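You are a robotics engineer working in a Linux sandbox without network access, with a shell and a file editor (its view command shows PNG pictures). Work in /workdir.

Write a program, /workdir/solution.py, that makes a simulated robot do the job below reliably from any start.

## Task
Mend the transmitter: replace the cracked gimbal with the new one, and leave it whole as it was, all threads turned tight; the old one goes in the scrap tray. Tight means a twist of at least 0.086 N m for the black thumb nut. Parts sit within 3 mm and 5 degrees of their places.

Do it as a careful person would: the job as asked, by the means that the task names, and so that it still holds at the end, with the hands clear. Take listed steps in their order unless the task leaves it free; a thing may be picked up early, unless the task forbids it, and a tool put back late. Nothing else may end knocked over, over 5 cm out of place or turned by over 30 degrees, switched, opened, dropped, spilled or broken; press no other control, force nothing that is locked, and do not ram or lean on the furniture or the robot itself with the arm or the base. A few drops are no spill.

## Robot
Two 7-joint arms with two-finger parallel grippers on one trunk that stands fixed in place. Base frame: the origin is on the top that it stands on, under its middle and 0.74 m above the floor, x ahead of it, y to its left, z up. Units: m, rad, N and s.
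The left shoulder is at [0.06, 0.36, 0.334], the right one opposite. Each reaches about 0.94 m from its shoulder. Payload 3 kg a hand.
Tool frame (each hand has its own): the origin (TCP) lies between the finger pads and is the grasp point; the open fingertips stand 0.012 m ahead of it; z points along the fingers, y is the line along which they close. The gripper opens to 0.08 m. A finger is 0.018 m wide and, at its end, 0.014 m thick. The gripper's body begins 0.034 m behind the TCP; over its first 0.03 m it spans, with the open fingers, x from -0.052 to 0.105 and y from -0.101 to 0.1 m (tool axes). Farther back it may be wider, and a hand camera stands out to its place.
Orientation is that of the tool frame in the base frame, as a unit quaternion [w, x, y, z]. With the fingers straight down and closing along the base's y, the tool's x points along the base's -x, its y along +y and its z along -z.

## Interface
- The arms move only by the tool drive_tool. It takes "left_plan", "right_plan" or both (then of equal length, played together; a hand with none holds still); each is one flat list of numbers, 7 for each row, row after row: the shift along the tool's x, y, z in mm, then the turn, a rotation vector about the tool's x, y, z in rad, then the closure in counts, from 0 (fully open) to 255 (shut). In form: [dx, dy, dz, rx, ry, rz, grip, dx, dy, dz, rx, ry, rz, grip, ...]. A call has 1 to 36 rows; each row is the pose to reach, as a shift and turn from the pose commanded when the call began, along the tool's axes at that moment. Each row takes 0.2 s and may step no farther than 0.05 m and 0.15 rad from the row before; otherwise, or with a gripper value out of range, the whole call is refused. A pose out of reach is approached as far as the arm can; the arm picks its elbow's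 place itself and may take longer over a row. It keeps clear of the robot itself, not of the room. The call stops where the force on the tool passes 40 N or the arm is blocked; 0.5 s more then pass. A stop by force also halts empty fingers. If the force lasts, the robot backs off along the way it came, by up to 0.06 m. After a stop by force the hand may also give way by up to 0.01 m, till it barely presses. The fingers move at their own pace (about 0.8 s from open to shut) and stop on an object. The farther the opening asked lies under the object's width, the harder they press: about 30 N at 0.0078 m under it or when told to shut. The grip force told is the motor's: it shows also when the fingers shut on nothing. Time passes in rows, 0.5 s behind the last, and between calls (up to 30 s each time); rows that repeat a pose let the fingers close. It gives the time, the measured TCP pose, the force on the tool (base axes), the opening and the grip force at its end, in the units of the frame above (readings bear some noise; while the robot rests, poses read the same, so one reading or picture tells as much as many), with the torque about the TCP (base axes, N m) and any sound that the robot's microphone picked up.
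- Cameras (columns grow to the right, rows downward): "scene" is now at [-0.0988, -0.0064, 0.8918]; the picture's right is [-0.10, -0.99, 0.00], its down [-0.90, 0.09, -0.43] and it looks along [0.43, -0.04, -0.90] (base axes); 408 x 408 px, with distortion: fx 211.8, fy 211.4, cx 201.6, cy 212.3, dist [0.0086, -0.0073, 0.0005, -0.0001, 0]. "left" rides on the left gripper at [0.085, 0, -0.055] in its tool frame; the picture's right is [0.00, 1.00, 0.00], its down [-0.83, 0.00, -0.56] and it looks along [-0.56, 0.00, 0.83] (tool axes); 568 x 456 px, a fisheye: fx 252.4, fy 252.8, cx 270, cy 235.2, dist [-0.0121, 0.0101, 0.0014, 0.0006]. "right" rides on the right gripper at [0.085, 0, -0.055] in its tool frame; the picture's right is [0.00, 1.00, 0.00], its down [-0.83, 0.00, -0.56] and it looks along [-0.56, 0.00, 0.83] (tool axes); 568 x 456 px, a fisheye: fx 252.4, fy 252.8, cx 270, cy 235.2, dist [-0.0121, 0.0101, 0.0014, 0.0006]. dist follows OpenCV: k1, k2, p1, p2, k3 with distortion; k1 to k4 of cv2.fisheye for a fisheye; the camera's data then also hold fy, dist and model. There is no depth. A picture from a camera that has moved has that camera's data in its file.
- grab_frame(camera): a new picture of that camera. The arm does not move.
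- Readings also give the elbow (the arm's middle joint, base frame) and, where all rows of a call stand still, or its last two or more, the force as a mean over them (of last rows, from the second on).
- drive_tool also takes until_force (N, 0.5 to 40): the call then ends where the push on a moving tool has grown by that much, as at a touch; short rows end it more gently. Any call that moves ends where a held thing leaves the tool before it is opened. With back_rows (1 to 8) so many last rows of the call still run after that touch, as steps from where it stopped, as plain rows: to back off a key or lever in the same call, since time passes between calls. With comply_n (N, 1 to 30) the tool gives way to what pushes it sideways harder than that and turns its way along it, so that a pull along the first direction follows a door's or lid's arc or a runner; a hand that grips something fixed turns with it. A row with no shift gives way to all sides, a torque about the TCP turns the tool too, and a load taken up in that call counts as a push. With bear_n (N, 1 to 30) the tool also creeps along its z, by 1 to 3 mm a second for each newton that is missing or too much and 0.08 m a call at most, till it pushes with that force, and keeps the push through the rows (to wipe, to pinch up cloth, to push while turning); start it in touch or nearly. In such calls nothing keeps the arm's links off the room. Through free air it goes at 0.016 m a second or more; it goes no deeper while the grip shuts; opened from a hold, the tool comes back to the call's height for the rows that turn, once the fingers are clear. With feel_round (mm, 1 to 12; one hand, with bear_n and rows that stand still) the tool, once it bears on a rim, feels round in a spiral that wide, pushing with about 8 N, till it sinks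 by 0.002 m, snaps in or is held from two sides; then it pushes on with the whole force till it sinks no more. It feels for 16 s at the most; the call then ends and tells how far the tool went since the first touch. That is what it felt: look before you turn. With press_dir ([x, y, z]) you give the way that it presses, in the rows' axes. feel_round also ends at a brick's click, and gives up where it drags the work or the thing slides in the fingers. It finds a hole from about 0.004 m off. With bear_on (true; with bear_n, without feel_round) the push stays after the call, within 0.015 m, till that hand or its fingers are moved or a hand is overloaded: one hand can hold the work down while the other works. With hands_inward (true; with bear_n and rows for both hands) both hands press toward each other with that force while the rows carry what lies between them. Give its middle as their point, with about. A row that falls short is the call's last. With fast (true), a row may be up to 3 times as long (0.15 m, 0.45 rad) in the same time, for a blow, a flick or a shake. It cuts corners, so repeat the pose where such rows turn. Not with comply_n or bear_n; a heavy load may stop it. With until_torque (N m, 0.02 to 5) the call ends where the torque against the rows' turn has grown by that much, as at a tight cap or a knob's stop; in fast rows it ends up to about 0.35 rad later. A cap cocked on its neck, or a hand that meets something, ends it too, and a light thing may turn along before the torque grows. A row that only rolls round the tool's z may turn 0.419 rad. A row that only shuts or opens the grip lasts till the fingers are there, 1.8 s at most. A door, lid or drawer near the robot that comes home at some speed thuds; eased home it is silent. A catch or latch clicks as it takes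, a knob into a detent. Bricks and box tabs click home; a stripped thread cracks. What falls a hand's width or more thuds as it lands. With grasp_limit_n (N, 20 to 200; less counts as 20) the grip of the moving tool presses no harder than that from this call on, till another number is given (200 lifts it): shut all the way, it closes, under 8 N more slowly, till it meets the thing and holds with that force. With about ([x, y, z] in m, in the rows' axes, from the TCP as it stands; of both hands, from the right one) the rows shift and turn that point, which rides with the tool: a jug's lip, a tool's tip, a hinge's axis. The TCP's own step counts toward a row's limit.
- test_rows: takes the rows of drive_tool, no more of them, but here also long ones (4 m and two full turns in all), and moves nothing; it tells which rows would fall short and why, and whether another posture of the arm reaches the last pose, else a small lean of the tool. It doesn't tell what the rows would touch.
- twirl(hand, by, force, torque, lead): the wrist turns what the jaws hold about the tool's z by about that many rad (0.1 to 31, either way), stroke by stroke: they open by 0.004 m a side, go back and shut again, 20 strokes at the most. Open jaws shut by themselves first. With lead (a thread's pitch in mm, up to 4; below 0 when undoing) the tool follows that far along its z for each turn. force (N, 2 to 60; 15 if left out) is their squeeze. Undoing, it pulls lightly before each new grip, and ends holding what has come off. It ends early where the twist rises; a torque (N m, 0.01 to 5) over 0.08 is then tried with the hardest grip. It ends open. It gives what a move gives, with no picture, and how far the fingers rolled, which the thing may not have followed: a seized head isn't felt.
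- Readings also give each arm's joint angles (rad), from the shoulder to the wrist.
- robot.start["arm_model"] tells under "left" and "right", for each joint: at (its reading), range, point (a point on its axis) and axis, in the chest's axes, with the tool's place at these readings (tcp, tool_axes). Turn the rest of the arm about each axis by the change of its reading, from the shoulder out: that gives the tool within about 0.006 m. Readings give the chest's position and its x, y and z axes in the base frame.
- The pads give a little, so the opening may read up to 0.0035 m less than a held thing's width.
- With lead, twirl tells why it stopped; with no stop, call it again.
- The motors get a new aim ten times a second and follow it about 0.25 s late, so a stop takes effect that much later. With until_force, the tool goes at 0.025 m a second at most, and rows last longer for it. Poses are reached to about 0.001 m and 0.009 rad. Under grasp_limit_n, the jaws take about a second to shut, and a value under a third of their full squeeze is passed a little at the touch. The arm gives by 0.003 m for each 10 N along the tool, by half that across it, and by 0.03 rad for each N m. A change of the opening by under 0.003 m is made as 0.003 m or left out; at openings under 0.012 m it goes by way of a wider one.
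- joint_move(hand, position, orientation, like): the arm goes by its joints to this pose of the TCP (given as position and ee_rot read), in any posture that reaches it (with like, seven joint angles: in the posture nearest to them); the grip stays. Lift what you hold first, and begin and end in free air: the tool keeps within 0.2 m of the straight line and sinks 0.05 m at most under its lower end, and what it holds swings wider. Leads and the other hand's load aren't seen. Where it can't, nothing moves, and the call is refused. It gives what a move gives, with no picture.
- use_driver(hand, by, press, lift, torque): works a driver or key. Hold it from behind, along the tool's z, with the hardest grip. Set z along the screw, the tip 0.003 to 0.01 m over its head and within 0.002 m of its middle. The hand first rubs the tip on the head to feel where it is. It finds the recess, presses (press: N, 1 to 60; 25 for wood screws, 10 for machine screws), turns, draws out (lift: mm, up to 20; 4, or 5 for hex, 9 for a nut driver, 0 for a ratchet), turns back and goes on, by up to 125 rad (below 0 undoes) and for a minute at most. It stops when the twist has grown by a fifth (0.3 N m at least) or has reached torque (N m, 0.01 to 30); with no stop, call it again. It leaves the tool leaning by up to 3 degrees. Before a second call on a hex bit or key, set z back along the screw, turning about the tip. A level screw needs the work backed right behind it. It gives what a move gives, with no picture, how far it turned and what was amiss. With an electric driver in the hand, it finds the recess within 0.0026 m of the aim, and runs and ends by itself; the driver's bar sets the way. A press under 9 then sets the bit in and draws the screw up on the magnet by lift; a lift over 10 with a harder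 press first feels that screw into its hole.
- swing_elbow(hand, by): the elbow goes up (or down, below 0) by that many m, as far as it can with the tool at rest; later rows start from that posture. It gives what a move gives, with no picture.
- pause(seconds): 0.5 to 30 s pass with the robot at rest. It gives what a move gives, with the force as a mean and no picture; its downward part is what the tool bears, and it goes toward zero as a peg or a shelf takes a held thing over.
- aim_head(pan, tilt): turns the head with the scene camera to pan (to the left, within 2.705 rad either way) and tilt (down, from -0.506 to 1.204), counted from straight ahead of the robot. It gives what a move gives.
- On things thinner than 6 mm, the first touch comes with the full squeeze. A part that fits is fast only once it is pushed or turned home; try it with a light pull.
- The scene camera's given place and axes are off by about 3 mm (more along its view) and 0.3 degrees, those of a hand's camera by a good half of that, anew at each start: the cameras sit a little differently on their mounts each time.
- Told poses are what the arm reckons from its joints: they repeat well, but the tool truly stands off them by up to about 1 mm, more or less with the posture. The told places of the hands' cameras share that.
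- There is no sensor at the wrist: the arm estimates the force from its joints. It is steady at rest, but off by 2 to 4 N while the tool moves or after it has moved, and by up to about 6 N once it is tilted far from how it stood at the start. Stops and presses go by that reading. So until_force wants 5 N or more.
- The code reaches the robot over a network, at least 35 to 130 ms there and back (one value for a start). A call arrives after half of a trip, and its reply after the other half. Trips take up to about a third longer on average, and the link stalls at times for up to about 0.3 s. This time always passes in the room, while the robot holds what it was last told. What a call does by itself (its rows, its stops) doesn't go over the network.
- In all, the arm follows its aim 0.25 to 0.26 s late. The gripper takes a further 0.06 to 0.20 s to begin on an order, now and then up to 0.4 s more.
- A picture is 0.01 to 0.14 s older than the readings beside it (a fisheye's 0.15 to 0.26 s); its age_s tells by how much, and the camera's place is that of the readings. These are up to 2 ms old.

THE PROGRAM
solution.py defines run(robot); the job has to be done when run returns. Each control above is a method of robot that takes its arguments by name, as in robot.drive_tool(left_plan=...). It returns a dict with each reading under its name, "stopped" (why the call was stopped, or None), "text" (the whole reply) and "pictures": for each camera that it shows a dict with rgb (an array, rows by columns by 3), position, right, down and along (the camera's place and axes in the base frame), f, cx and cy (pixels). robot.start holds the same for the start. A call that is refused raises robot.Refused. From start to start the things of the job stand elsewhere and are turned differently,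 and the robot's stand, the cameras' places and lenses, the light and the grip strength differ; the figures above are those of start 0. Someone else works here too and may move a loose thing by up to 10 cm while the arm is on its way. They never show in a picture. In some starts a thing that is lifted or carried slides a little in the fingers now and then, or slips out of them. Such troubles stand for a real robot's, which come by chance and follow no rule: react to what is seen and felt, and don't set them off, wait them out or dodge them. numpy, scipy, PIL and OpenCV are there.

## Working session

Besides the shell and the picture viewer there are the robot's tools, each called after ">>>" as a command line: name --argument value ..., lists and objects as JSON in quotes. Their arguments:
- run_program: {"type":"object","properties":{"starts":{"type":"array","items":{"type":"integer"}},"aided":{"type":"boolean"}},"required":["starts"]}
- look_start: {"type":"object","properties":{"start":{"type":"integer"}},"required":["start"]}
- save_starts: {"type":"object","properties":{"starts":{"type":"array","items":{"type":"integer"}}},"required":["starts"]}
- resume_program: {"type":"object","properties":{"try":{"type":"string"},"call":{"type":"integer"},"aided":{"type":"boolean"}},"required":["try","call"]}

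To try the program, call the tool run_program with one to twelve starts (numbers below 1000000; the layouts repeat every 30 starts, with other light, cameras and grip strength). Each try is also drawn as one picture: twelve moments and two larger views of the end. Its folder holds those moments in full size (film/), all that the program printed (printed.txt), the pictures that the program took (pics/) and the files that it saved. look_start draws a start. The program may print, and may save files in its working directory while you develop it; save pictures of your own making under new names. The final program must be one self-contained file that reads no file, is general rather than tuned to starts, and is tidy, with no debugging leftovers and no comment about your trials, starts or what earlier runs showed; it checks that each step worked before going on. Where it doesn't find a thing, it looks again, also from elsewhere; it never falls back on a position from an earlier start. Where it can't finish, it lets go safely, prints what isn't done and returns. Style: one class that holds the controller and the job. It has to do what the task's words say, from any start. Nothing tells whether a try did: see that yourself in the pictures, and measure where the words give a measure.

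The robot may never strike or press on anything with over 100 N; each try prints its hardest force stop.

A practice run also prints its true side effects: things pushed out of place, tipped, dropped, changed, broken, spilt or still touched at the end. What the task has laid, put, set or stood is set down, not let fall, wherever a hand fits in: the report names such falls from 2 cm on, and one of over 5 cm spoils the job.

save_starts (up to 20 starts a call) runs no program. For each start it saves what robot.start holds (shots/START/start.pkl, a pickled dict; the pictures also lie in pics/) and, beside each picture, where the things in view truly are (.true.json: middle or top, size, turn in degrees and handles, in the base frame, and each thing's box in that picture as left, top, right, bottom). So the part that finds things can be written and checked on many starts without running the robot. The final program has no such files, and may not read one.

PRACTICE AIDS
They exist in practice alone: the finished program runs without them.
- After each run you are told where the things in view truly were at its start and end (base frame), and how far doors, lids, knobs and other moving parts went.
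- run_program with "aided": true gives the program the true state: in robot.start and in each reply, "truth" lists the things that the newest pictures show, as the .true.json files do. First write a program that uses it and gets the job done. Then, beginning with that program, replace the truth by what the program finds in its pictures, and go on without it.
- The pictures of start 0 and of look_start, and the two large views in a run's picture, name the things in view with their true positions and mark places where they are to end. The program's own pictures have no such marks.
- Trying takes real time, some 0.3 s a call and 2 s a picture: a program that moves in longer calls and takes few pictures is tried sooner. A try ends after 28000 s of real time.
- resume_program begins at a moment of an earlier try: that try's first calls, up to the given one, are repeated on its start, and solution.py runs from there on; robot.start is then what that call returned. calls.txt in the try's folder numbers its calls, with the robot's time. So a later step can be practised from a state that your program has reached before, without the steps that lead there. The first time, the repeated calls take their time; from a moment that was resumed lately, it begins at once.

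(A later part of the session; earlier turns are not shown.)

```bash
cd /workdir; ls runs/013_start0 | grep -v pkl; cat runs/013_start0/printed.txt; grep -v " move True" runs/013_start0/log.txt | cut -c1-230 | head -150
```

```text
calls.txt
film
film.png
log.txt
pics
printed.txt
solution.py
The transmitter is mended and the cracked gimbal is in the scrap tray.
t 782.5 pics 76 calls 436
   0.0  > inspect
   1.0    > use_arm right
   4.6      > swing [430. 540. 370.   0.   0.   0.] 35
   4.6           joint_move {} [] [430.7 540.2 370. ] gap 0.08 0.0 F [-1.5, 2.4, 2.3] q [ 0.4 -0.6 -0.7  2.4 -0.4  1.2 -0.1] #4
   6.0      < swing None
   6.0      > swing [ 400. -250.  370.    0.    0.    0.] 25
   6.0           joint_move {} [] [ 399.7 -250.   370.3] gap 0.08 0.0 F [1.1, -1.0, 1.1] q [ 0.4 -0.6 -0.   2.6 -0.   1.2  0.3] #5
   8.0      < swing None
   8.0      > survey lower shell
  11.5        PIC 1 #8
  11.5        > locate view lower shell
  11.5          track face shell False q 0.00 None 
  11.5        < locate True [219.9  29.9  11.1  -0.    0.    0. ] ERR [-0.1 -0.1  0.6] yaw -0.0 tilt 0
  11.5      < survey None
  11.5    < use_arm None
  11.5    > survey scrap tray new gimbal
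  14.3      PIC 2 #11
  14.3      > locate view scrap tray
  14.3        track scrap tray False q 0.00 None 
  14.3      < locate True [ 285.  -208.9   11.    -0.2    0.1    0. ] ERR [-1.   1.1  1. ] yaw -0.2 tilt 0
  14.3      > locate view new gimbal
  14.3        track new gimbal False q 0.00 None 
  14.3      < locate True [ 177.3 -130.3    7.8   -0.2   -0.1    0.4] ERR [-0.6 -2.2 -2.7] yaw -0.2 tilt 0
  14.3    < survey None
  18.6    PIC 3 #14
  18.6    track face shell True q 0.98 [220.4  29.7  34.3   0.1  -0.1  -0.1] ERR [ 0.3 -0.3 -0.2] yaw 0.1 tilt 0
  18.6  < inspect None
  18.6  > unscrew right thumb nut
  18.6    > survey lower shell scrap tray new gimbal
  21.4      PIC 4 #17
  21.4      > locate view lower shell
  21.4        track face shell True q 0.98 [220.   29.7  34.8  -0.   -0.2  -0.6] ERR [-0.1 -0.3  0.3] yaw -0.0 tilt 0
  21.4      < locate True [220.3  29.6  10.8  -0.    0.    0. ] ERR [ 0.3 -0.4  0.3] yaw -0.0 tilt 0
  21.4      > locate view scrap tray
  21.4        track scrap tray True q 0.79 [ 285.2 -208.9   11.    -0.2    0.1    0. ] ERR [-0.8  1.1  1. ] yaw -0.2 tilt 0
  21.4      < locate True [ 285.2 -208.9   11.    -0.2    0.1    0. ] ERR [-0.8  1.1  1. ] yaw -0.2 tilt 0
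  21.4      > locate view new gimbal
  21.4        track new gimbal True q 0.85 [ 177.5 -130.2    7.3   -0.2    0.     0.4] ERR [-0.3 -2.2 -3.2] yaw -0.2 tilt 0
  21.4      < locate True [ 177.5 -130.2    7.3   -0.2    0.     0.4] ERR [-0.3 -2.2 -3.2] yaw -0.2 tilt 0
  21.4    < survey None
  21.4    > free_spot right thumb nut [ 0.   0.  14.7  0.   0.   0. ] ['right']
  21.4    < free_spot [ 349.3 -110.4   10.8    0.     0.     0. ]
  21.4    > stroke_at [176.3 -36.4  52.8  -0.    0.    0. ]
  21.4         test_rows {} ['right hand would fall short: row 6, 7 (row 6: joint 1, 7 at its end (1 is at the shoulder); short by 0.0 m and 0.942 rad; another posture of the arm reaches the last pose)']
  21.4      cannot reach [176.3 -36.4  67.5 -99.8   0.    0. ]
  21.4         test_rows {} ["right hand would fall short: row 5, 6 (row 5: the arm would meet the robot's body; short by 0.0 m and 0.977 rad; another posture of the arm reaches the last pose)"]
  21.4      cannot reach [176.3 -36.4  67.5 -99.8   0.    0. ]
  21.4         test_rows {} ['right hand would fall short: row 6 (row 6: joint 1, 7 at its end (1 is at the shoulder); short by 0.0 m and 0.785 rad; another posture of the arm reaches the last pose)']
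  21.4      cannot reach [ 176.3  -36.4   67.5 -144.8    0.     0. ]
  21.4         test_rows {} ['right hand would fall short: row 6, 7 (row 6: joint 7 at its end (1 is at the shoulder); short by 0.0 m and 0.785 rad; another posture of the arm reaches the last pose)']
  21.4      cannot reach [176.3 -36.4  67.5 -99.8   0.    0. ]
  21.4         test_rows {} ['right hand would fall short: row 6 (row 6: joint 7 at its end (1 is at the shoulder); short by 0.0 m and 0.785 rad; another posture of the arm reaches the last pose)']
  21.4      cannot reach [ 176.3  -36.4   67.5 -144.8    0.     0. ]
  21.4    < stroke_at (-9.8 170.2)
  21.4    > reach_nut right thumb nut -9.8
  27.1      PIC 5 #28
  27.1      track face shell True q 0.95 [220.1  29.8  34.5   0.1   0.1  -0.1] ERR [ 0.1 -0.2 -0. ] yaw 0.1 tilt 0
  29.2    < reach_nut None
  29.2    > spin right thumb nut 2160 (-9.8 170.2)
  29.2         drive_tool {} [] [176.1 -35.8  67.8] gap 0.0262 0.1 F [1.2, 0.2, 1.3] q [ 0.6  0.1  0.5  2.9 -0.3  0.2  1.6] #30
  34.4         drive_tool {} [] [176.4 -36.2  68. ] gap 0.0258 0.1 F [-0.6, -0.5, 0.2] q [ 0.6  0.1  0.5  2.9 -0.3  0.2  1.6] #31
  39.5         drive_tool {} [] [176.3 -36.5  68.1] gap 0.0256 0.1 F [0.8, 0.0, 0.3] q [ 0.6  0.1  0.5  2.9 -0.3  0.2  1.6] #32
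  44.7         drive_tool {} [] [176.3 -36.   69.4] gap 0.0255 0.0 F [-0.3, -0.3, 0.8] q [ 0.6  0.1  0.5  2.9 -0.3  0.2  1.6] #33
  49.7         drive_tool {} [] [176.  -36.1  68.9] gap 0.0256 0.0 F [-0.3, 0.8, -0.8] q [ 0.6  0.1  0.5  2.9 -0.3  0.2  1.6] #34
  54.7         drive_tool {} [] [175.9 -36.5  69.4] gap 0.0255 0.2 F [0.1, -1.7, 0.4] q [ 0.6  0.1  0.5  2.9 -0.3  0.2  1.6] #35
  59.7         drive_tool {} [] [176.1 -36.1  70.3] gap 0.0256 0.1 F [-0.8, -0.7, 0.9] q [ 0.6  0.1  0.5  2.9 -0.3  0.2  1.6] #36
  64.7         drive_tool {} [] [176.2 -36.2  69.9] gap 0.0256 0.1 F [-0.6, 0.5, 1.5] q [ 0.6  0.1  0.5  2.9 -0.3  0.2  1.6] #37
  69.9         drive_tool {} [] [176.  -35.9  71.1] gap 0.0256 0.0 F [-0.5, 0.0, 0.7] q [ 0.6  0.1  0.5  2.9 -0.3  0.2  1.6] #38
  74.9         drive_tool {} [] [176.6 -36.3  71.1] gap 0.0255 0.1 F [-1.3, 0.7, 0.0] q [ 0.6  0.1  0.5  2.9 -0.3  0.2  1.6] #39
  80.1         drive_tool {} [] [176.2 -36.2  71.6] gap 0.0255 0.0 F [1.0, 1.0, 1.7] q [ 0.6  0.1  0.5  2.9 -0.3  0.2  1.6] #40
  85.3         drive_tool {} [] [176.2 -36.5  72. ] gap 0.0256 0.0 F [-0.1, -0.4, 1.8] q [ 0.6  0.1  0.5  2.9 -0.2  0.2  1.6] #41
  90.5    < spin None
  90.5       twirl {'by': -9} ['fingers rolled: -5.411', 'strokes: 2', 'stopped: it has come off its thread and is still held'] [176.2 -36.5  77.7] gap 0.0156 24.2 F [0.6, 0.6, 1.4] q [-0.4  0.5  1.3  2.8 -1.2  0.6 -3.2] #42
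 100.7       drive_tool {} [] [176.2 -36.5  77.7] gap 0.0156 23.9 F [0.6, 0.6, 1.5] q [-0.4  0.5  1.3  2.8 -1.2  0.6 -3.2] #43
 101.5    > lift right thumb nut
 105.1    < lift True
 105.1    > set_down fn
 105.1      > hover fn None
 115.8        PIC 6 #50
 115.8        hold right thumb nut True q 0.96 [  0.   -0.  -14.4   0.    0.1   0.1] [ 349.6 -111.2  110.3   -0.5   -0.3   -0. ] ERR [-0.4 -0.2  0.3] yaw -22.5 tilt 1
 120.3      < hover True
 120.3      > lower fn
 121.4        PIC 7 #53
 121.4        hold right thumb nut True q 0.82 [  0.   -0.  -14.4   0.    0.1   0.1] [ 348.9 -109.8   26.9    0.    -0.2    0. ] ERR [-0.1 -0.8  0.9] yaw -23.0 tilt 1
 122.3           drive_tool {} ["stopped in row 11 (right hand): the force on the tool changed by as much as was asked; the commanded pose now lies on the row's line, as far along as the tool got"] [ 349.2 -110.9   25.3] gap 0.015
 125.1        move False [ 349.2 -110.3   21.3   -0.    -0.1   -0.1] off [-0.  -0.6  4.   0.   0.5  0. ] F [-0.5, -0.8, 3.0] gap 15.6 q [-1.6 -0.5  2.5  2.6  1.1  0.3 -0.1] #55
 125.1      < lower True
 125.1      > let_go right thumb nut
 125.1           drive_tool {} [] [ 349.8 -110.    25.1] gap 0.0256 0.0 F [-0.1, -1.3, 1.0] q [-1.6 -0.5  2.5  2.6  1.1  0.3 -0.1] #56
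 128.6      < let_go False
 128.6    < set_down True
 128.6    > lies_at right thumb nut [ 349.3 -110.4   10.8    0.     0.     0. ] 8
 129.7      PIC 8 #59
 129.7      track right thumb nut True q 0.96 [ 349.1 -110.9   10.8    0.    -0.     0. ] ERR [ 0.1 -0.9  0.8] yaw -23.0 tilt 0
 129.7    < lies_at True
 129.7  < unscrew None
 129.7  > unscrew left thumb nut
 129.7    > survey lower shell scrap tray new gimbal
 131.8      > swing [265.1  29.9 280.    0.    0.    0. ] 50
 131.8           joint_move {} [] [265.4  30.2 279.7] gap 0.08 0.0 F [0.7, 0.1, 1.2] q [ 0.8 -0.3  0.3  2.5  0.1  0.9  1. ] #61
 134.0      < swing None
 135.1      PIC 9 #63
 135.1      > locate view lower shell
 135.1        track face shell True q 0.96 [219.3  28.8  34.9   0.4  -0.2   0.1] ERR [-0.7 -0.1  0.4] yaw 0.4 tilt 0
 135.1      < locate True [219.2  28.7  10.9   0.4   0.    0. ] ERR [-0.8 -1.2  0.4] yaw 0.4 tilt 0
 135.1      > locate view scrap tray
 135.1        track scrap tray True q 0.79 [ 285.1 -209.2   10.9   -0.     0.1    0. ] ERR [-0.9  0.8  0.9] yaw -0.0 tilt 0
 135.1      < locate True [ 285.1 -209.2   10.9   -0.     0.1    0. ] ERR [-0.9  0.8  0.9] yaw -0.0 tilt 0
 135.1      > locate view new gimbal
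 135.1        track new gimbal True q 0.86 [ 177.5 -130.6    7.4   -0.2    0.     0.4] ERR [-0.3 -2.6 -3.1] yaw -0.2 tilt 0
 135.1      < locate True [ 177.5 -130.6    7.4   -0.2    0.     0.4] ERR [-0.3 -2.6 -3.1] yaw -0.2 tilt 0
 135.1    < survey None
 135.1    > free_spot left thumb nut [ 0.   0.  14.7  0.   0.   0. ] ['right']
 135.1    < free_spot [348.2 169.   10.9   0.    0.    0. ]
 135.1    > stroke_at [174.8  94.4  52.9   0.4   0.    0. ]
 135.1         test_rows {} ["right hand would fall short: row 6, 7 (row 6: the arm would meet the robot's body; short by 0.0 m and 1.152 rad; another posture of the arm reaches the last pose)"]
 135.1      cannot reach [174.8  94.4  67.6 -94.2   0.    0. ]
 135.1         test_rows {} ["right hand would fall short: row 5, 6 (row 5: the arm would meet the robot's body; short by 0.0 m and 1.169 rad; another posture of the arm reaches the last pose)"]
 135.1      cannot reach [174.8  94.4  67.6 -94.2   0.    0. ]
 135.1         test_rows {} ["right hand would fall short: row 6 (row 6: the arm would meet the robot's body; short by 0.0 m and 0.995 rad; another posture of the arm reaches the last pose)"]
 135.1      cannot reach [ 174.8   94.4   67.6 -139.2    0.     0. ]
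 135.1         test_rows {} ["right hand would fall short: row 6, 7 (row 6: the arm would meet the robot's body; short by 0.0 m and 0.977 rad; another posture of the arm reaches the last pose)"]
 135.1      cannot reach [174.8  94.4  67.6 -94.2   0.    0. ]
 135.1         test_rows {} ["right hand would fall short: row 6 (row 6: the arm would meet the robot's body; short by 0.0 m and 0.977 rad; another posture of the arm reaches the last pose)"]
 135.1      cannot reach [ 174.8   94.4   67.6 -139.2    0.     0. ]
 135.1    < stroke_at (-4.2 175.8)
 135.1    > reach_nut left thumb nut -4.2
 141.7      PIC 10 #74
 141.7      track face shell True q 0.91 [219.7  29.1  34.4   0.4  -0.    0. ] ERR [-0.3  0.2 -0.1] yaw 0.4 tilt 0
 143.8    < reach_nut None
 143.8    > spin left thumb nut 2160 (-4.2 175.8)
 143.8         drive_tool {} [] [175.1  94.6  67.2] gap 0.0264 0.1 F [0.5, 0.0, 0.5] q [ 1.   0.3  0.3  2.5 -0.3  0.3  1.6] #76
 148.9         drive_tool {} [] [175.8  95.2  68.2] gap 0.0264 0.0 F [0.7, 0.7, 1.2] q [ 1.   0.3  0.3  2.5 -0.3  0.4  1.6] #77
 154.2         drive_tool {} [] [175.4  94.7  67.8] gap 0.0264 0.0 F [1.4, -0.7, 0.2] q [ 1.   0.3  0.3  2.5 -0.3  0.4  1.6] #78
 159.3         drive_tool {} [] [174.5  94.8  69. ] gap 0.0264 0.2 F [-0.7, 0.0, -0.1] q [ 1.   0.3  0.3  2.5 -0.3  0.4  1.6] #79
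 164.3         drive_tool {} [] [175.3  95.4  69.3] gap 0.0264 0.1 F [1.0, -1.2, 1.2] q [ 1.   0.3  0.3  2.5 -0.3  0.4  1.6] #80
 169.6         drive_tool {} [] [174.8  94.5  69.5] gap 0.0262 0.0 F [1.0, 0.1, 0.4] q [ 1.   0.3  0.3  2.5 -0.3  0.3  1.6] #81
 174.6         drive_tool {} [] [175.2  94.7  69.5] gap 0.0262 0.1 F [1.1, -0.4, 0.7] q [ 1.   0.3  0.3  2.5 -0.3  0.4  1.6] #82
 180.1         drive_tool {} [] [175.4  94.8  70.6] gap 0.0262 0.0 F [0.3, -0.7, -0.4] q [ 1.   0.3  0.3  2.5 -0.3  0.4  1.6] #83
 185.3         drive_tool {} [] [175.2  94.7  70.4] gap 0.0262 0.1 F [-0.6, -0.4, -0.7] q [ 1.   0.3  0.3  2.5 -0.3  0.4  1.6] #84
 190.7         drive_tool {} [] [175.7  94.8  71.4] gap 0.026 0.0 F [0.0, 0.1, 1.3] q [ 0.9  0.3  0.3  2.5 -0.3  0.4  1.6] #85
 195.7         drive_tool {} [] [175.   95.3  71.5] gap 0.026 0.0 F [0.6, 0.8, 0.1] q [ 1.   0.3  0.3  2.5 -0.3  0.4  1.6] #86
 200.9         drive_tool {} [] [175.1  94.9  72. ] gap 0.0258 0.0 F [0.5, -0.5, -0.2] q [ 1.   0.3  0.3  2.5 -0.3  0.4  1.6] #87
 206.2    < spin None
 206.2       twirl {'by': -9} ['fingers rolled: -5.411', 'strokes: 2', 'stopped: it has come off its thread and is still held'] [174.5  94.6  77.2] gap 0.0158 23.4 F [-0.1, -0.3, 0.1] q [ 0.1  0.8  1.1  2.4 -1.1  0.8 -3.3] #88
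 216.4       drive_tool {} [] [174.4  94.6  77.2] gap 0.0158 22.6 F [-0.1, -0.3, 0.1] q [ 0.1  0.8  1.1  2.4 -1.1  0.8 -3.3] #89
 217.2    > lift left thumb nut
 220.8    < lift True
 220.8    > set_down fn
 220.8      > hover fn None
```

View /workdir/runs/013_start0/film.png

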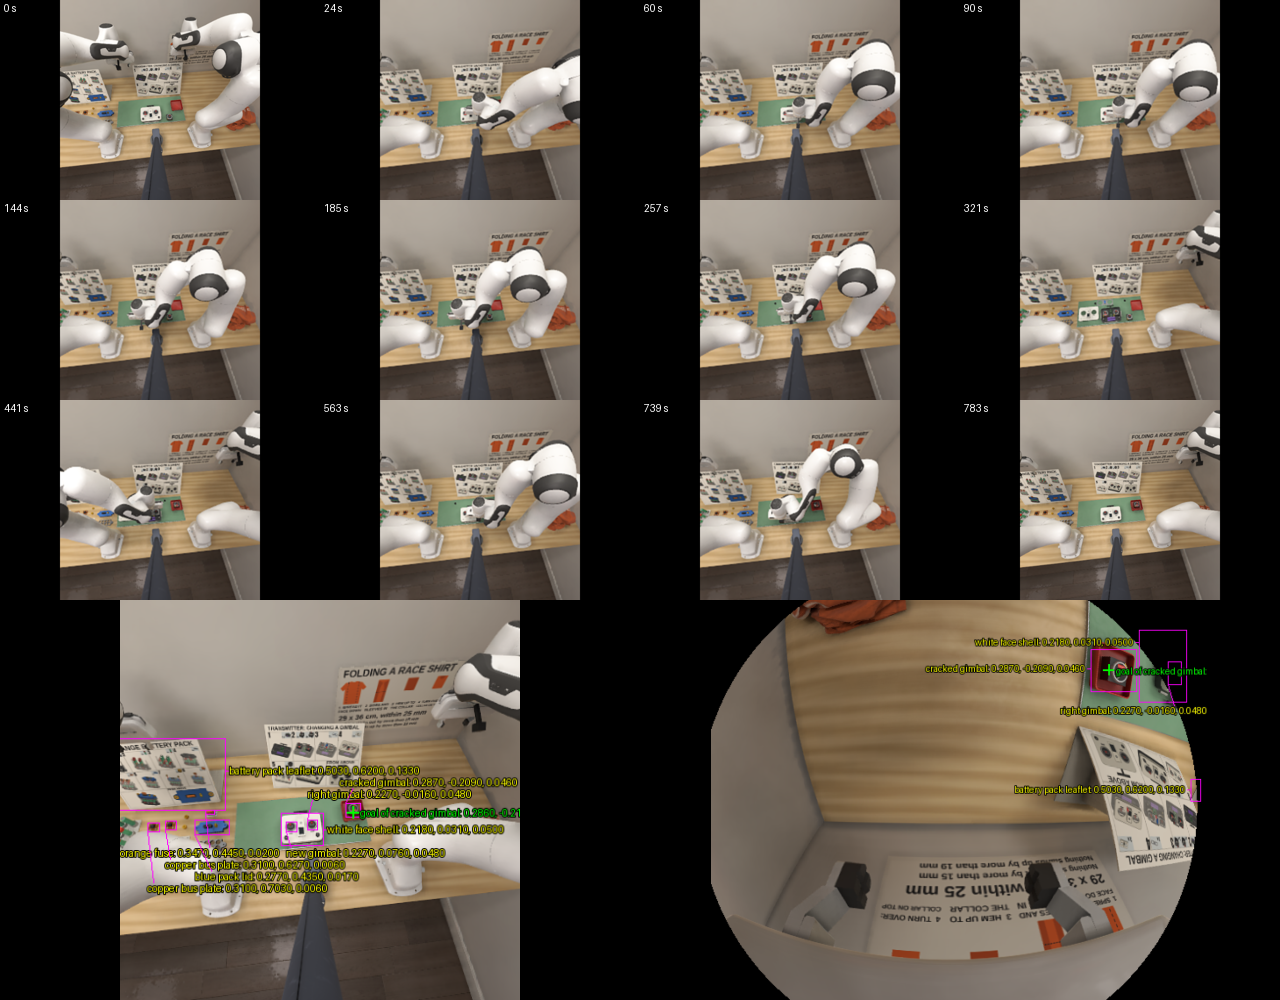

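```bash
cd /workdir && cat > dev/lg.sh <<'E'
#!/bin/bash
# lg.sh dir t0 t1
awk -v a=${2:-0} -v b=${3:-99999} '$1+0>=a && $1+0<=b' $1/log.txt | grep -v " move True\|> locate\|< locate True\|PIC \|test_rows\|< survey\|< swing\|> swing\|joint_move\|drive_tool {} \[\]\|let_go\|> hover\|< hover True\|> lower\|< lower True\|> lift\|< lift True\|> lies_at\|> free_spot\|> choose_grip\|changed by as much" | sed 's/  */ /g; s/\[ /[/g' | cut -c1-${4:-170}
E
chmod +x dev/lg.sh; dev/lg.sh runs/013_start0 240 | grep -v "track scrap tray"
```

```text
 240.6 move False [348.2 169.1 21.6 0. -0.1 -0.2] off [-0.1 -0.4 3.5 -0. -0.4 0.1] F [0.2, -0.4, 2.1] gap 15.8 q [0.9 0.7 0.2 2. -0.3 0.5 1.3] #101
 244.0 < set_down True
 245.1 track left thumb nut True q 1.00 [347.8 168.5 10.9 -0. -0. 0. ] ERR [-0.2 -0.5 0.9] yaw -21.0 tilt 0
 245.1 < lies_at True
 245.1 < unscrew None
 245.1 > set_aside face shell
 245.1 > survey lower shell scrap tray new gimbal face shell
 248.1 track face shell True q 0.98 [219.5 28.5 35.1 0.5 -0.3 -0.4] ERR [-0.6 -0.4 0.6] yaw -0.5 tilt 0
 248.1 track new gimbal True q 0.85 [177.7 -130.9 7.5 -0.2 -0.2 0.3] ERR [-0.1 -2.8 -3. ] yaw -0.2 tilt 0
 248.1 track face shell True q 0.98 [219.5 28.5 35.1 0.5 -0.3 -0.4] ERR [-0.6 -0.4 0.6] yaw -0.5 tilt 0
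 248.1 < free_spot [248.7 224.8 11.1 0. 0. 0. ]
 248.1 > fetch face shell [248.7 224.8 11.1 0. 0. 0. ]
 248.1 > use_arm right
 248.1 < use_arm None
 248.1 < choose_grip [-8. 0. 32.5 0. 0. 0. ]
 248.1 > take face shell [-8. 0. 32.5 0. 0. 0. ]
 251.2 track face shell True q 1.00 [219.5 28.9 34.3 0.4 -0. -0. ] ERR [-0.5 -0.1 -0.2] yaw -0.6 tilt 0
 254.4 track face shell True q 1.00 [219.7 29.1 34.5 0.5 0. 0.1] ERR [-0.2 0.1 0. ] yaw -0.5 tilt 0
 262.9 < take True
 262.9 < fetch True
 262.9 > set_down fn
 266.2 hold face shell True q 0.85 [8.2 -0.2 -32.7 -0.1 -0.2 -0.1] [248.3 225.7 92.2 -0.1 0.1 -0.1] ERR [0.2 -0.3 0.7] yaw -0.1 tilt 0
 271.0 hold face shell True q 0.92 [7.9 -0.1 -32.7 0. -0.2 0.3] [248.4 224.8 27.5 0. 0.1 0.3] ERR [0.5 -0.2 -0. ] yaw 0.0 tilt 0
 274.9 move False [240.7 224.8 39.8 -0. 0.2 -0.3] off [0.7 0.2 3.5 0. -0.1 -0.1] F [1.4, -2.3, 1.9] gap 29.6 q [1. 0.7 0.3 1.9 -0.4 0.6 1.5] #131
 277.9 < set_down True
 279.0 track face shell True q 0.98 [249.8 224.6 10.2 -0. -0.1 -0.1] ERR [0.8 -0.3 -0.3] yaw -0.0 tilt 0
 279.0 < lies_at True
 279.0 < set_aside None
 279.0 > set_aside gimbal clamp
 279.0 > survey lower shell scrap tray new gimbal gimbal clamp
 282.2 track lower shell True q 0.37 [219.8 29.2 10.4 0.5 0. 0. ] ERR [-0.2 0.3 -0.1] yaw -0.5 tilt 0
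 282.2 track new gimbal True q 0.87 [177.5 -131. 7.1 -0.3 0. 0.4] ERR [-0.3 -3.1 -3.4] yaw -0.3 tilt 0
 282.2 track gimbal clamp True q 0.92 [227.4 28.3 48. 0.4 -0.1 -0.9] ERR [-0.7 -0.7 2. ] yaw 0.4 tilt 0
 282.2 < free_spot [352.8 77.6 10.4 0. 0. 0. ]
 282.2 > fetch gimbal clamp [352.8 77.6 10.4 0. 0. 0. ]
 282.2 > use_arm right
 282.2 < use_arm None
 282.2 < choose_grip [0. 0. 17.5 0. 0. 0. ]
 282.2 > take gimbal clamp [0. 0. 17.5 0. 0. 0. ]
 285.2 track gimbal clamp True q 0.80 [227.9 29.1 46.4 0.1 -0.1 -0.7] ERR [-0.2 0.1 0.4] yaw 0.1 tilt 0
 288.6 track gimbal clamp True q 0.77 [227.8 29.1 46.4 0.2 -0. -0.7] ERR [-0.3 0.1 0.4] yaw 0.2 tilt 0
 296.7 < take True
 296.7 < fetch True
 296.7 > set_down fn
 299.6 hold gimbal clamp True q 0.72 [-0.1 -0. -16.7 -0. -0.1 -0. ] [353.1 76.9 108.3 -0.1 0.1 0.6] ERR [0.2 -0.2 0.3] yaw -0.1 tilt 1
 305.3 hold gimbal clamp True q 0.87 [-0. -0.2 -16.8 0.3 0.1 0.1] [352.7 76.7 26.5 0.2 0.2 0.5] ERR [0.8 -0.3 -0.5] yaw 0.2 tilt 0
 309.0 move False [352.8 77.8 23.2 -0.3 -0.1 -0.1] off [0.6 0.2 3.8 0.2 0.1 -0.1] F [-0.5, -0.7, 2.4] gap 11.4 q [0.7 0.5 0.2 2.3 -0.3 0.4 1.2] #161
 312.2 < set_down True
 313.3 track gimbal clamp True q 0.97 [353.2 77.7 10.2 -0.5 0.1 0.7] ERR [0.3 -0.3 0.2] yaw -0.5 tilt 0
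 313.3 < lies_at True
 313.3 < set_aside None
 313.3 > scrap cracked gimbal
 313.3 > survey lower shell scrap tray new gimbal cracked gimbal
 316.3 track lower shell True q 0.61 [219.5 28.3 10.3 0.4 0. 0. ] ERR [-0.5 -0.6 -0.2] yaw -0.6 tilt 0
 316.3 track new gimbal True q 0.86 [177.6 -130.6 7.2 -0.3 0.1 0.4] ERR [-0.2 -2.6 -3.3] yaw -0.3 tilt 0
 316.3 track cracked gimbal True q 0.68 [226.1 74.7 13.8 1. -0.6 2.4] ERR [0.4 0. -2.7] yaw 1.0 tilt 0
 316.3 > fetch cracked gimbal [285.2 -209.1 14.8 -0.3 0.2 0.1]
 316.3 > use_arm left
 323.9 > survey lower shell
 327.2 track lower shell True q 0.63 [219.9 30. 10.1 0.7 0. 0. ] ERR [-0.1 1.2 -0.4] yaw -0.3 tilt 0
 327.2 < use_arm None
 327.2 < choose_grip [0. 0. 32.5 -90. 0. 0. ]
 327.2 > take cracked gimbal [0. 0. 32.5 -90. 0. 0. ]
 331.7 track cracked gimbal True q 0.72 [226.3 74.6 16.1 0. -1. 0.7] ERR [-0.3 0.1 -0.4] yaw 0.0 tilt 0
 335.7 track cracked gimbal True q 0.72 [227.1 75.1 16.1 0.4 -0.6 0.2] ERR [0.3 0.4 -0.4] yaw 0.4 tilt 0
 344.7 < take True
 344.7 < fetch True
 344.7 > set_down fn scrap tray
 348.6 hold cracked gimbal True q 0.81 [1.4 -0.1 -32.3 90. -0.2 -1.3] [285.6 -208.9 93. 0.1 -0.6 0.1] ERR [0.6 0.4 0.5] yaw 0.1 tilt 1
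 353.3 hold cracked gimbal True q 0.73 [1.6 -0.1 -32.1 90. -0.2 -1.8] [286.3 -209.9 30.9 0.2 -0.6 -0. ] ERR [0.3 0.4 0.3] yaw 0.2 tilt 1
 357.0 move False [286.3 -208.5 42.8 -89.9 2. -0.1] off [0.5 0.4 4.5 -0.1 0. -0.2] F [-1.7, 1.0, 3.6] gap 49.2 q [1. 0.7 0.2 1.9 -0.2 0.6 -0.2] #197
 360.0 < set_down True
 361.1 track cracked gimbal True q 0.84 [286.6 -209.5 13.7 -0.2 -0.5 0.3] ERR [-0.3 0.8 -0.8] yaw -0.2 tilt 0
 361.1 < lies_at True
 361.1 < scrap None
 361.1 > refit new gimbal
 361.1 > survey lower shell new gimbal
 365.8 track lower shell True q 0.64 [220. 29.9 9.9 0.5 0. 0. ] ERR [-0. 1. -0.6] yaw -0.5 tilt 0
 365.8 track new gimbal True q 0.87 [178.5 -128.4 7.2 -0.2 -0.1 0.1] ERR [0.5 -0.4 -3.3] yaw -0.2 tilt 0
 365.8 > fetch new gimbal [227.6 76. 15.9 0.5 0. 0. ]
 365.8 > use_arm left
 365.8 < use_arm None
 365.8 < choose_grip [0. 0. 32.5 -90. 0. 0. ]
 365.8 > take new gimbal [0. 0. 32.5 -90. 0. 0. ]
 370.5 track new gimbal True q 0.93 [177.9 -128. 9.5 -0.2 -0.4 0.2] ERR [-0. 0.3 -1. ] yaw -0.2 tilt 0
 374.9 track new gimbal True q 0.88 [178. -127.9 10.4 -0.2 -0.9 0.3] ERR [0.2 0.6 -0.2] yaw -0.2 tilt 0
 383.7 < take True
 383.7 < fetch True
 383.7 > insert fn lower shell
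 387.0 hold new gimbal True q 0.72 [0.4 -0.1 -32.8 90.4 -0.1 -0.7] [227.8 76.1 92.4 0.4 0.4 -0.3] ERR [-0.3 -0. -0.1] yaw -0.6 tilt 1
 387.0 track lower shell True q 0.43 [219.1 29.9 10. 0.4 0. 0. ] ERR [-0.9 1. -0.5] yaw -0.6 tilt 0
 391.7 hold new gimbal True q 0.66 [0.2 0. -32.7 90.8 -0. -0.6] [226.8 75.8 31.9 0.9 -0.1 -0.3] ERR [-0.4 0.9 0.4] yaw -0.1 tilt 1
 395.1 move False [226.8 75.8 44.7 -90.4 0.6 -0. ] off [0.7 0.1 4.6 -0. -0.2 -0.1] F [0.8, 1.7, 1.4] gap 49.2 q [0.9 0.2 0.1 2.9 -0.2 0.1 -0.4] #226
 395.1 drive_tool {'bear_n': 12} [] [227.2 75.2 49. ] gap 0.0492 30.2 F [-1.2, 1.3, 11.7] q [0.9 0.2 0.1 2.9 -0.2 0.1 -0.4] #227
 397.6 hold new gimbal True q 0.63 [-0.1 0.2 -32.6 90.8 0.2 -0.4] [227.5 75.3 16.4 0.4 -0.3 -0.2] ERR [0.4 0.5 0.9] yaw 0.4 tilt 0
 397.6 < insert True
 402.3 track lower shell True q 0.74 [219.2 30. 10. 0.5 0. 0. ] ERR [-0.8 1.1 -0.5] yaw -0.5 tilt 0
 403.5 track new gimbal True q 0.68 [226.9 75.5 16. -0.2 -0.5 0.4] ERR [0.2 0.8 -0.5] yaw -0.2 tilt 0
 403.5 < lies_at True
 403.5 < refit None
 403.5 > refit gimbal clamp
 403.5 > survey lower shell gimbal clamp
 408.1 track lower shell True q 0.66 [220.2 30. 9.9 0.4 0. 0. ] ERR [0.2 1.1 -0.6] yaw -0.6 tilt 0
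 408.1 track gimbal clamp True q 0.93 [352.8 79. 9.4 -0.5 0.2 -0.2] ERR [-0.2 1. -0.6] yaw -0.5 tilt 0
 408.1 > fetch gimbal clamp [228.2 30. 45.9 0.4 0. 0. ]
 408.1 > use_arm left
 408.1 < use_arm None
 408.1 < choose_grip [0. 0. 17.5 0. 0. 0. ]
 408.1 > take gimbal clamp [0. 0. 17.5 0. 0. 0. ]
 411.2 track gimbal clamp True q 0.98 [352.8 79. 9.5 -0.6 -0. 0.6] ERR [-0.1 1. -0.5] yaw -0.6 tilt 0
 416.2 track gimbal clamp True q 1.00 [352.8 78.8 9.7 -0.6 0. 0.2] ERR [-0.2 0.8 -0.3] yaw -0.6 tilt 0
 424.7 < take True
 424.7 < fetch True
 424.7 > insert fn lower shell
 427.6 hold gimbal clamp True q 0.81 [0.1 -0.1 -17.5 -0.1 -0.2 0.5] [227.5 30.7 107.3 0.7 0.2 -0.1] ERR [0.5 0.7 0.3] yaw -0.3 tilt 0
 427.6 track lower shell True q 0.88 [219.8 30.4 10.1 0.5 0. 0. ] ERR [-0.2 1.5 -0.4] yaw -0.5 tilt 0
 431.7 hold gimbal clamp True q 0.84 [0. -0. -17.4 -0.2 -0.2 0.4] [228.3 29.8 62.7 0.5 -0.5 -0.1] ERR [0.3 0.9 -0.3] yaw -0.5 tilt 1
 435.4 move False [227.7 30.4 59.6 0.7 0.2 -0.4] off [0.7 0.3 3.8 0. 0.1 -0.1] F [-1.1, 0.9, 3.7] gap 11.4 q [0.6 0.2 0.4 2.8 -0.4 0.2 1.4] #260
 435.4 drive_tool {'bear_n': 12} [] [228. 30.4 63.4] gap 0.0114 29.6 F [-0.1, 1.8, 8.2] q [0.6 0.2 0.4 2.8 -0.4 0.2 1.4] #261
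 437.9 hold gimbal clamp True q 0.71 [-0.2 -0. -17.3 -0.1 -0.2 0.3] [227.8 30.4 46.1 0.7 0.2 0. ] ERR [-0.2 0.4 0.1] yaw -0.3 tilt 0
 437.9 < insert True
 442.4 track lower shell True q 0.65 [219.4 30.2 9.9 0.5 0. 0. ] ERR [-0.6 1.3 -0.6] yaw -0.5 tilt 0
 443.6 track gimbal clamp True q 0.84 [227.9 30.5 45.7 0.8 0.2 -0.6] ERR [-0.2 0.5 -0.3] yaw -0.2 tilt 0
 443.6 < lies_at True
 443.6 < refit None
 443.6 > refit face shell
 443.6 > survey lower shell face shell
 446.4 track lower shell True q 0.39 [220.1 29.7 9.9 0.2 0. 0. ] ERR [0.1 0.8 -0.6] yaw -0.8 tilt 0
 446.4 track face shell True q 0.93 [249.6 226. 10. 0. -0. -0.1] ERR [0.6 1. -0.5] yaw 0.0 tilt 0
 446.4 > fetch face shell [220.1 29.7 33.9 0.2 0. 0. ]
 446.4 > use_arm right
 453.7 > survey lower shell
 457.2 track lower shell True q 0.39 [219.3 29.6 9.8 0.5 0. 0. ] ERR [-0.7 0.7 -0.7] yaw -0.5 tilt 0
 457.2 < use_arm None
 457.2 < choose_grip [-8. 0. 32.5 0. 0. 0. ]
 457.2 > take face shell [-8. 0. 32.5 0. 0. 0. ]
 460.5 track face shell True q 0.95 [249.6 224.6 10.1 -0.1 -0. 0.1] ERR [0.7 -0.4 -0.4] yaw -0.1 tilt 0
 464.6 track face shell True q 0.92 [249.6 224.8 10.3 -0. -0.1 0.1] ERR [0.7 -0.1 -0.2] yaw -0.0 tilt 0
 472.9 < take True
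 472.9 < fetch True
 472.9 > insert fn lower shell
 476.2 hold face shell True q 0.93 [8.2 -0.1 -31.6 -0. 0. 0.3] [219.7 29.1 93.9 0.4 0.1 -0.2] ERR [-0.3 0. 0.4] yaw -0.6 tilt 0
 476.2 track lower shell False q 0.03 [219.3 29.6 9.8 0.5 0. 0. ] ERR [-0.7 0.7 -0.7] yaw -0.5 tilt 0
 480.1 hold face shell True q 0.95 [8.1 -0.1 -31.6 -0. 0. 0.4] [219.1 29.4 49.8 0.4 0.1 -0.1] ERR [0.1 -0.7 0.3] yaw -0.6 tilt 0
 482.4 move False [211. 29.6 61.3 0.6 -0. -0.4] off [-0.1 0.8 16.3 0. -0.2 0.2] F [0.6, -0.8, 1.0] gap 29.6 q [0.7 0.2 0.5 2.6 -0.3 0.3 1.4] #301
 482.4 drive_tool {'bear_n': 12} [] [211.2 30. 68.5] gap 0.0296 29.9 F [1.0, 0.4, 1.5] q [0.7 0.3 0.4 2.6 -0.4 0.3 1.5] #302
 484.8 hold face shell True q 0.94 [8.2 -0. -31.6 -0. 0. 0.3] [219.7 29.8 37. 0.6 -0.2 0.2] ERR [0.7 -0.1 0.5] yaw -0.4 tilt 0
 484.8 drive_tool {'bear_n': 12, 'feel_round': 4} ['the right tool went since the first touch: [-0.0013, -0.0001, -0.0007]'] [210.2 30.2 65.3] gap 0.0296 29.7 F [9.3, -14
 503.3 hold face shell True q 0.91 [8.2 -0.1 -30.8 -0.1 0. -0.1] [218.4 30.2 34.5 0.2 0. -0.2] ERR [0.3 0.2 0. ] yaw 0.2 tilt 0
 503.3 < insert True
 507.1 move False [210.2 30.3 125. 0.2 0. 0. ] off [-3. 3.3 -2.2 0.5 0. 0. ] F [-0.4, -0.1, 0.2] gap 39.5 q [0.6 0.1 0.6 2.7 -0.1 0.4 1.3] #309
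 508.1 track face shell True q 0.98 [218.4 29.9 34.4 0.1 0. -0. ] ERR [0.4 -0.1 -0.1] yaw 0.1 tilt 0
 508.1 < lies_at True
 508.1 < refit None
 508.1 > screw_on right thumb nut
 508.1 > survey lower shell right thumb nut
 510.9 track face shell True q 0.94 [217.8 29.8 34.9 0.1 -0. 0.1] ERR [-0.2 -0.2 0.4] yaw 0.1 tilt 0
 510.9 track right thumb nut True q 0.87 [348.3 -111. 10.8 0. -0. 0. ] ERR [-0.7 -1. 0.8] yaw -23.0 tilt 0
 510.9 > fetch right thumb nut [173.9 -36.3 52.9 0.1 0. 0. ]
 510.9 > use_arm right
 510.9 < use_arm None
 510.9 < choose_grip [0. 0. 14.7 0. 0. 0. ]
 510.9 > take right thumb nut [0. 0. 14.7 0. 0. 0. ]
 514.2 track right thumb nut True q 1.00 [349.1 -110.9 10.8 0. -0. 0. ] ERR [0.2 -0.9 0.8] yaw -23.0 tilt 0
 519.2 track right thumb nut True q 1.00 [349. -110.9 10.8 0. -0. 0. ] ERR [0. -0.9 0.8] yaw -23.0 tilt 0
 527.9 < take True
 527.9 < fetch True
 527.9 > stroke_at [173.9 -36.3 52.9 0.1 0. 0. ]
 527.9 cannot reach [173.9 -36.3 67.6 -99.4 0. 0. ]
 527.9 cannot reach [173.9 -36.3 67.6 -99.4 0. 0. ]
 527.9 cannot reach [173.9 -36.3 67.6 -144.4 0. 0. ]
 527.9 cannot reach [173.9 -36.3 67.6 -99.4 0. 0. ]
 527.9 cannot reach [173.9 -36.3 67.6 -144.4 0. 0. ]
 527.9 < stroke_at (-9.4 170.6)
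 527.9 > insert fn face shell
 534.9 hold right thumb nut True q 0.82 [0. -0. -14.8 -0. 0.1 0.1] [173.8 -37.4 109.8 170.5 -0.1 0.1] ERR [0.8 -0.4 0.8] yaw -22.5 tilt 0
 534.9 track face shell True q 0.95 [218.5 30.1 34.3 0.1 0. -0.2] ERR [0.5 0.1 -0.2] yaw 0.1 tilt 0
 538.6 hold right thumb nut True q 0.96 [0. -0. -14.8 -0. 0.1 0.2] [174.6 -35.4 73.8 170.5 -0.1 -0. ] ERR [0.6 -0.3 0.8] yaw -22.5 tilt 0
 541.9 move False [174.8 -36. 68.1 170.6 0.1 0.2] off [-0.5 0.2 7.4 0.2 -0.1 0. ] F [-0.1, 0.0, -0.4] gap 15.6 q [0.9 0.1 0.3 2.9 -0.1 0.2 -1.7] #342
 541.9 drive_tool {'bear_n': 6} [] [175.3 -36.7 72.4] gap 0.0156 29.8 F [3.0, -5.8, 9.4] q [0.9 0.1 0.3 2.9 -0.1 0.2 -1.7] #343
 544.4 hold right thumb nut True q 0.64 [0. -0. -15. -0. 0. 0.2] [175.2 -36.5 57.4 170.7 0.1 -0.1] ERR [0.2 -0.5 0.4] yaw -23.3 tilt 0
 544.4 < insert True
 546.3 > spin right thumb nut -2070 (-9.4 170.6)
 610.6 < spin None
 610.6 twirl {'by': 25} ['fingers rolled: 1.745', 'strokes: 3', 'stopped: the twist at the wrist rose to the torque asked for'] [175.2 -36.5 66.8] gap 0.0256 0.0 F [0.4, 
 629.5 track right thumb nut True q 0.90 [175.4 -37. 52.3 0.1 -0. 0. ] ERR [0.4 -0. 0.3] yaw -170.9 tilt 0
 629.5 < lies_at True
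 629.5 < screw_on None
 629.5 > screw_on left thumb nut
 629.5 > survey lower shell left thumb nut
 634.3 track face shell True q 0.97 [218. 29. 35. -0.2 0. -0.4] ERR [-0.1 -1. 0.5] yaw -0.2 tilt 0
 634.3 track left thumb nut True q 0.88 [346.8 167.6 10.9 -0. -0. 0. ] ERR [-1.2 -1.4 0.9] yaw -21.0 tilt 0
 634.3 > fetch left thumb nut [174.5 95.1 53. -0.2 0. 0. ]
 634.3 > use_arm right
 634.3 < use_arm None
 634.3 < choose_grip [0. 0. 14.7 0. 0. 0. ]
 634.3 > take left thumb nut [0. 0. 14.7 0. 0. 0. ]
 637.5 track left thumb nut True q 1.00 [347.5 168.7 10.9 -0. -0. 0. ] ERR [-0.5 -0.3 0.9] yaw -21.0 tilt 0
 642.5 track left thumb nut False q 0.00 [347.5 168.7 10.9 -0. -0. 0. ] ERR [21.5 -62.3 0.9] yaw -20.0 tilt 0
 644.8 < take False
 644.8 < fetch False
 644.8 > survey lower shell left thumb nut
 647.9 track face shell True q 0.96 [218.1 29.3 35.1 -0.1 0.1 -0.1] ERR [0.1 -0.7 0.6] yaw -0.1 tilt 0
 647.9 track left thumb nut False q 0.00 [347.5 168.7 10.9 -0. -0. 0. ] ERR [21.5 -62.3 0.9] yaw -20.0 tilt 0
 647.9 > fetch left thumb nut [174.2 95.4 53.1 -0.1 0. 0. ]
 647.9 > use_arm right
 647.9 < use_arm None
 647.9 < choose_grip [0. 0. 14.7 0. 0. 0. ]
 647.9 > take left thumb nut [0. 0. 14.7 0. 0. 0. ]
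 651.6 track left thumb nut False q 0.36 [492.8 71.4 11.1 -0. 0. -0. ] ERR [166.8 -159.6 1.1] yaw -20.0 tilt 0
 651.6 < take False
 651.6 < fetch False
 651.6 > survey lower shell left thumb nut
 655.0 track face shell True q 0.96 [218.3 29. 34.9 -0.1 -0. -0.2] ERR [0.2 -1. 0.4] yaw -0.1 tilt 0
 655.0 track left thumb nut False q 0.38 [492.8 71.4 11.1 -0. 0. -0. ] ERR [166.8 -159.6 1.1] yaw -20.0 tilt 0
 655.0 > fetch left thumb nut [174.5 95.1 52.9 -0.1 0. 0. ]
 655.0 > use_arm right
 655.0 < use_arm None
 655.0 < choose_grip [0. 0. 14.7 0. 0. 0. ]
 655.0 > take left thumb nut [0. 0. 14.7 0. 0. 0. ]
 658.5 track left thumb nut True q 1.00 [325.9 230.1 10.9 -0. 0. 0. ] ERR [-0.1 -0.9 0.9] yaw -20.0 tilt 0
 663.5 track left thumb nut True q 1.00 [325.8 230. 10.9 -0. 0. 0. ] ERR [-0.2 -1. 0.9] yaw -20.0 tilt 0
 672.0 < take True
 672.0 < fetch True
 672.0 > stroke_at [174.5 95.1 52.9 -0.1 0. 0. ]
 672.0 cannot reach [174.5 95.1 67.6 -94.1 0. 0. ]
 672.0 cannot reach [174.5 95.1 67.6 -94.1 0. 0. ]
 672.0 cannot reach [174.5 95.1 67.6 -139.1 0. 0. ]
 672.0 cannot reach [174.5 95.1 67.6 -94.1 0. 0. ]
 672.0 cannot reach [174.5 95.1 67.6 -139.1 0. 0. ]
 672.0 < stroke_at (-4.1 175.9)
 672.0 > insert fn face shell
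 679.2 hold left thumb nut True q 0.95 [0. -0. -15. -0. 0. 0.1] [174.9 96.1 110.2 175.5 -0.2 0.1] ERR [-0.1 0.1 0.2] yaw -20.5 tilt 0
 679.2 track face shell True q 0.98 [218.4 29.8 34.1 -0.1 -0.1 -0.1] ERR [0.4 -0.1 -0.4] yaw -0.1 tilt 0
 683.0 hold left thumb nut True q 0.99 [0. -0. -15. 0. 0.1 0.2] [174.4 95.6 73.2 176. 0.3 0. ] ERR [0.4 -0.4 0.2] yaw -21.0 tilt 0
 686.6 move False [174.6 95.8 68.2 175.9 0.1 0.2] off [-0.2 0.4 3.8 0.1 -0. 0.1] F [0.4, -0.2, 0.3] gap 15.6 q [0.3 0.6 0.9 2.4 -0.9 0.6 -1.1] #412
 686.6 drive_tool {'bear_n': 6} [] [174.8 95.4 72. ] gap 0.0156 29.9 F [0.2, -2.4, 6.8] q [0.3 0.6 0.9 2.4 -0.9 0.6 -1.1] #413
 689.1 hold left thumb nut True q 0.72 [0. -0. -15.1 0. 0.1 0.3] [174.7 95.5 56.9 176. -0.1 -0.2] ERR [-0.3 -0.5 -0.1] yaw -21.0 tilt 0
 689.1 < insert True
 690.7 > spin left thumb nut -2070 (-4.1 175.9)
 754.2 < spin None
 754.2 twirl {'by': 25} ['fingers rolled: 2.182', 'strokes: 3', 'stopped: the twist at the wrist rose to the torque asked for'] [175.2 95.9 66.2] gap 0.0256 0.0 F [0.3, 0
 773.8 track left thumb nut True q 0.89 [175.4 96. 52.1 -0.1 -0. 0. ] ERR [0.4 -0. 0.1] yaw -170.1 tilt 0
 773.8 < lies_at True
 773.8 < screw_on None
```

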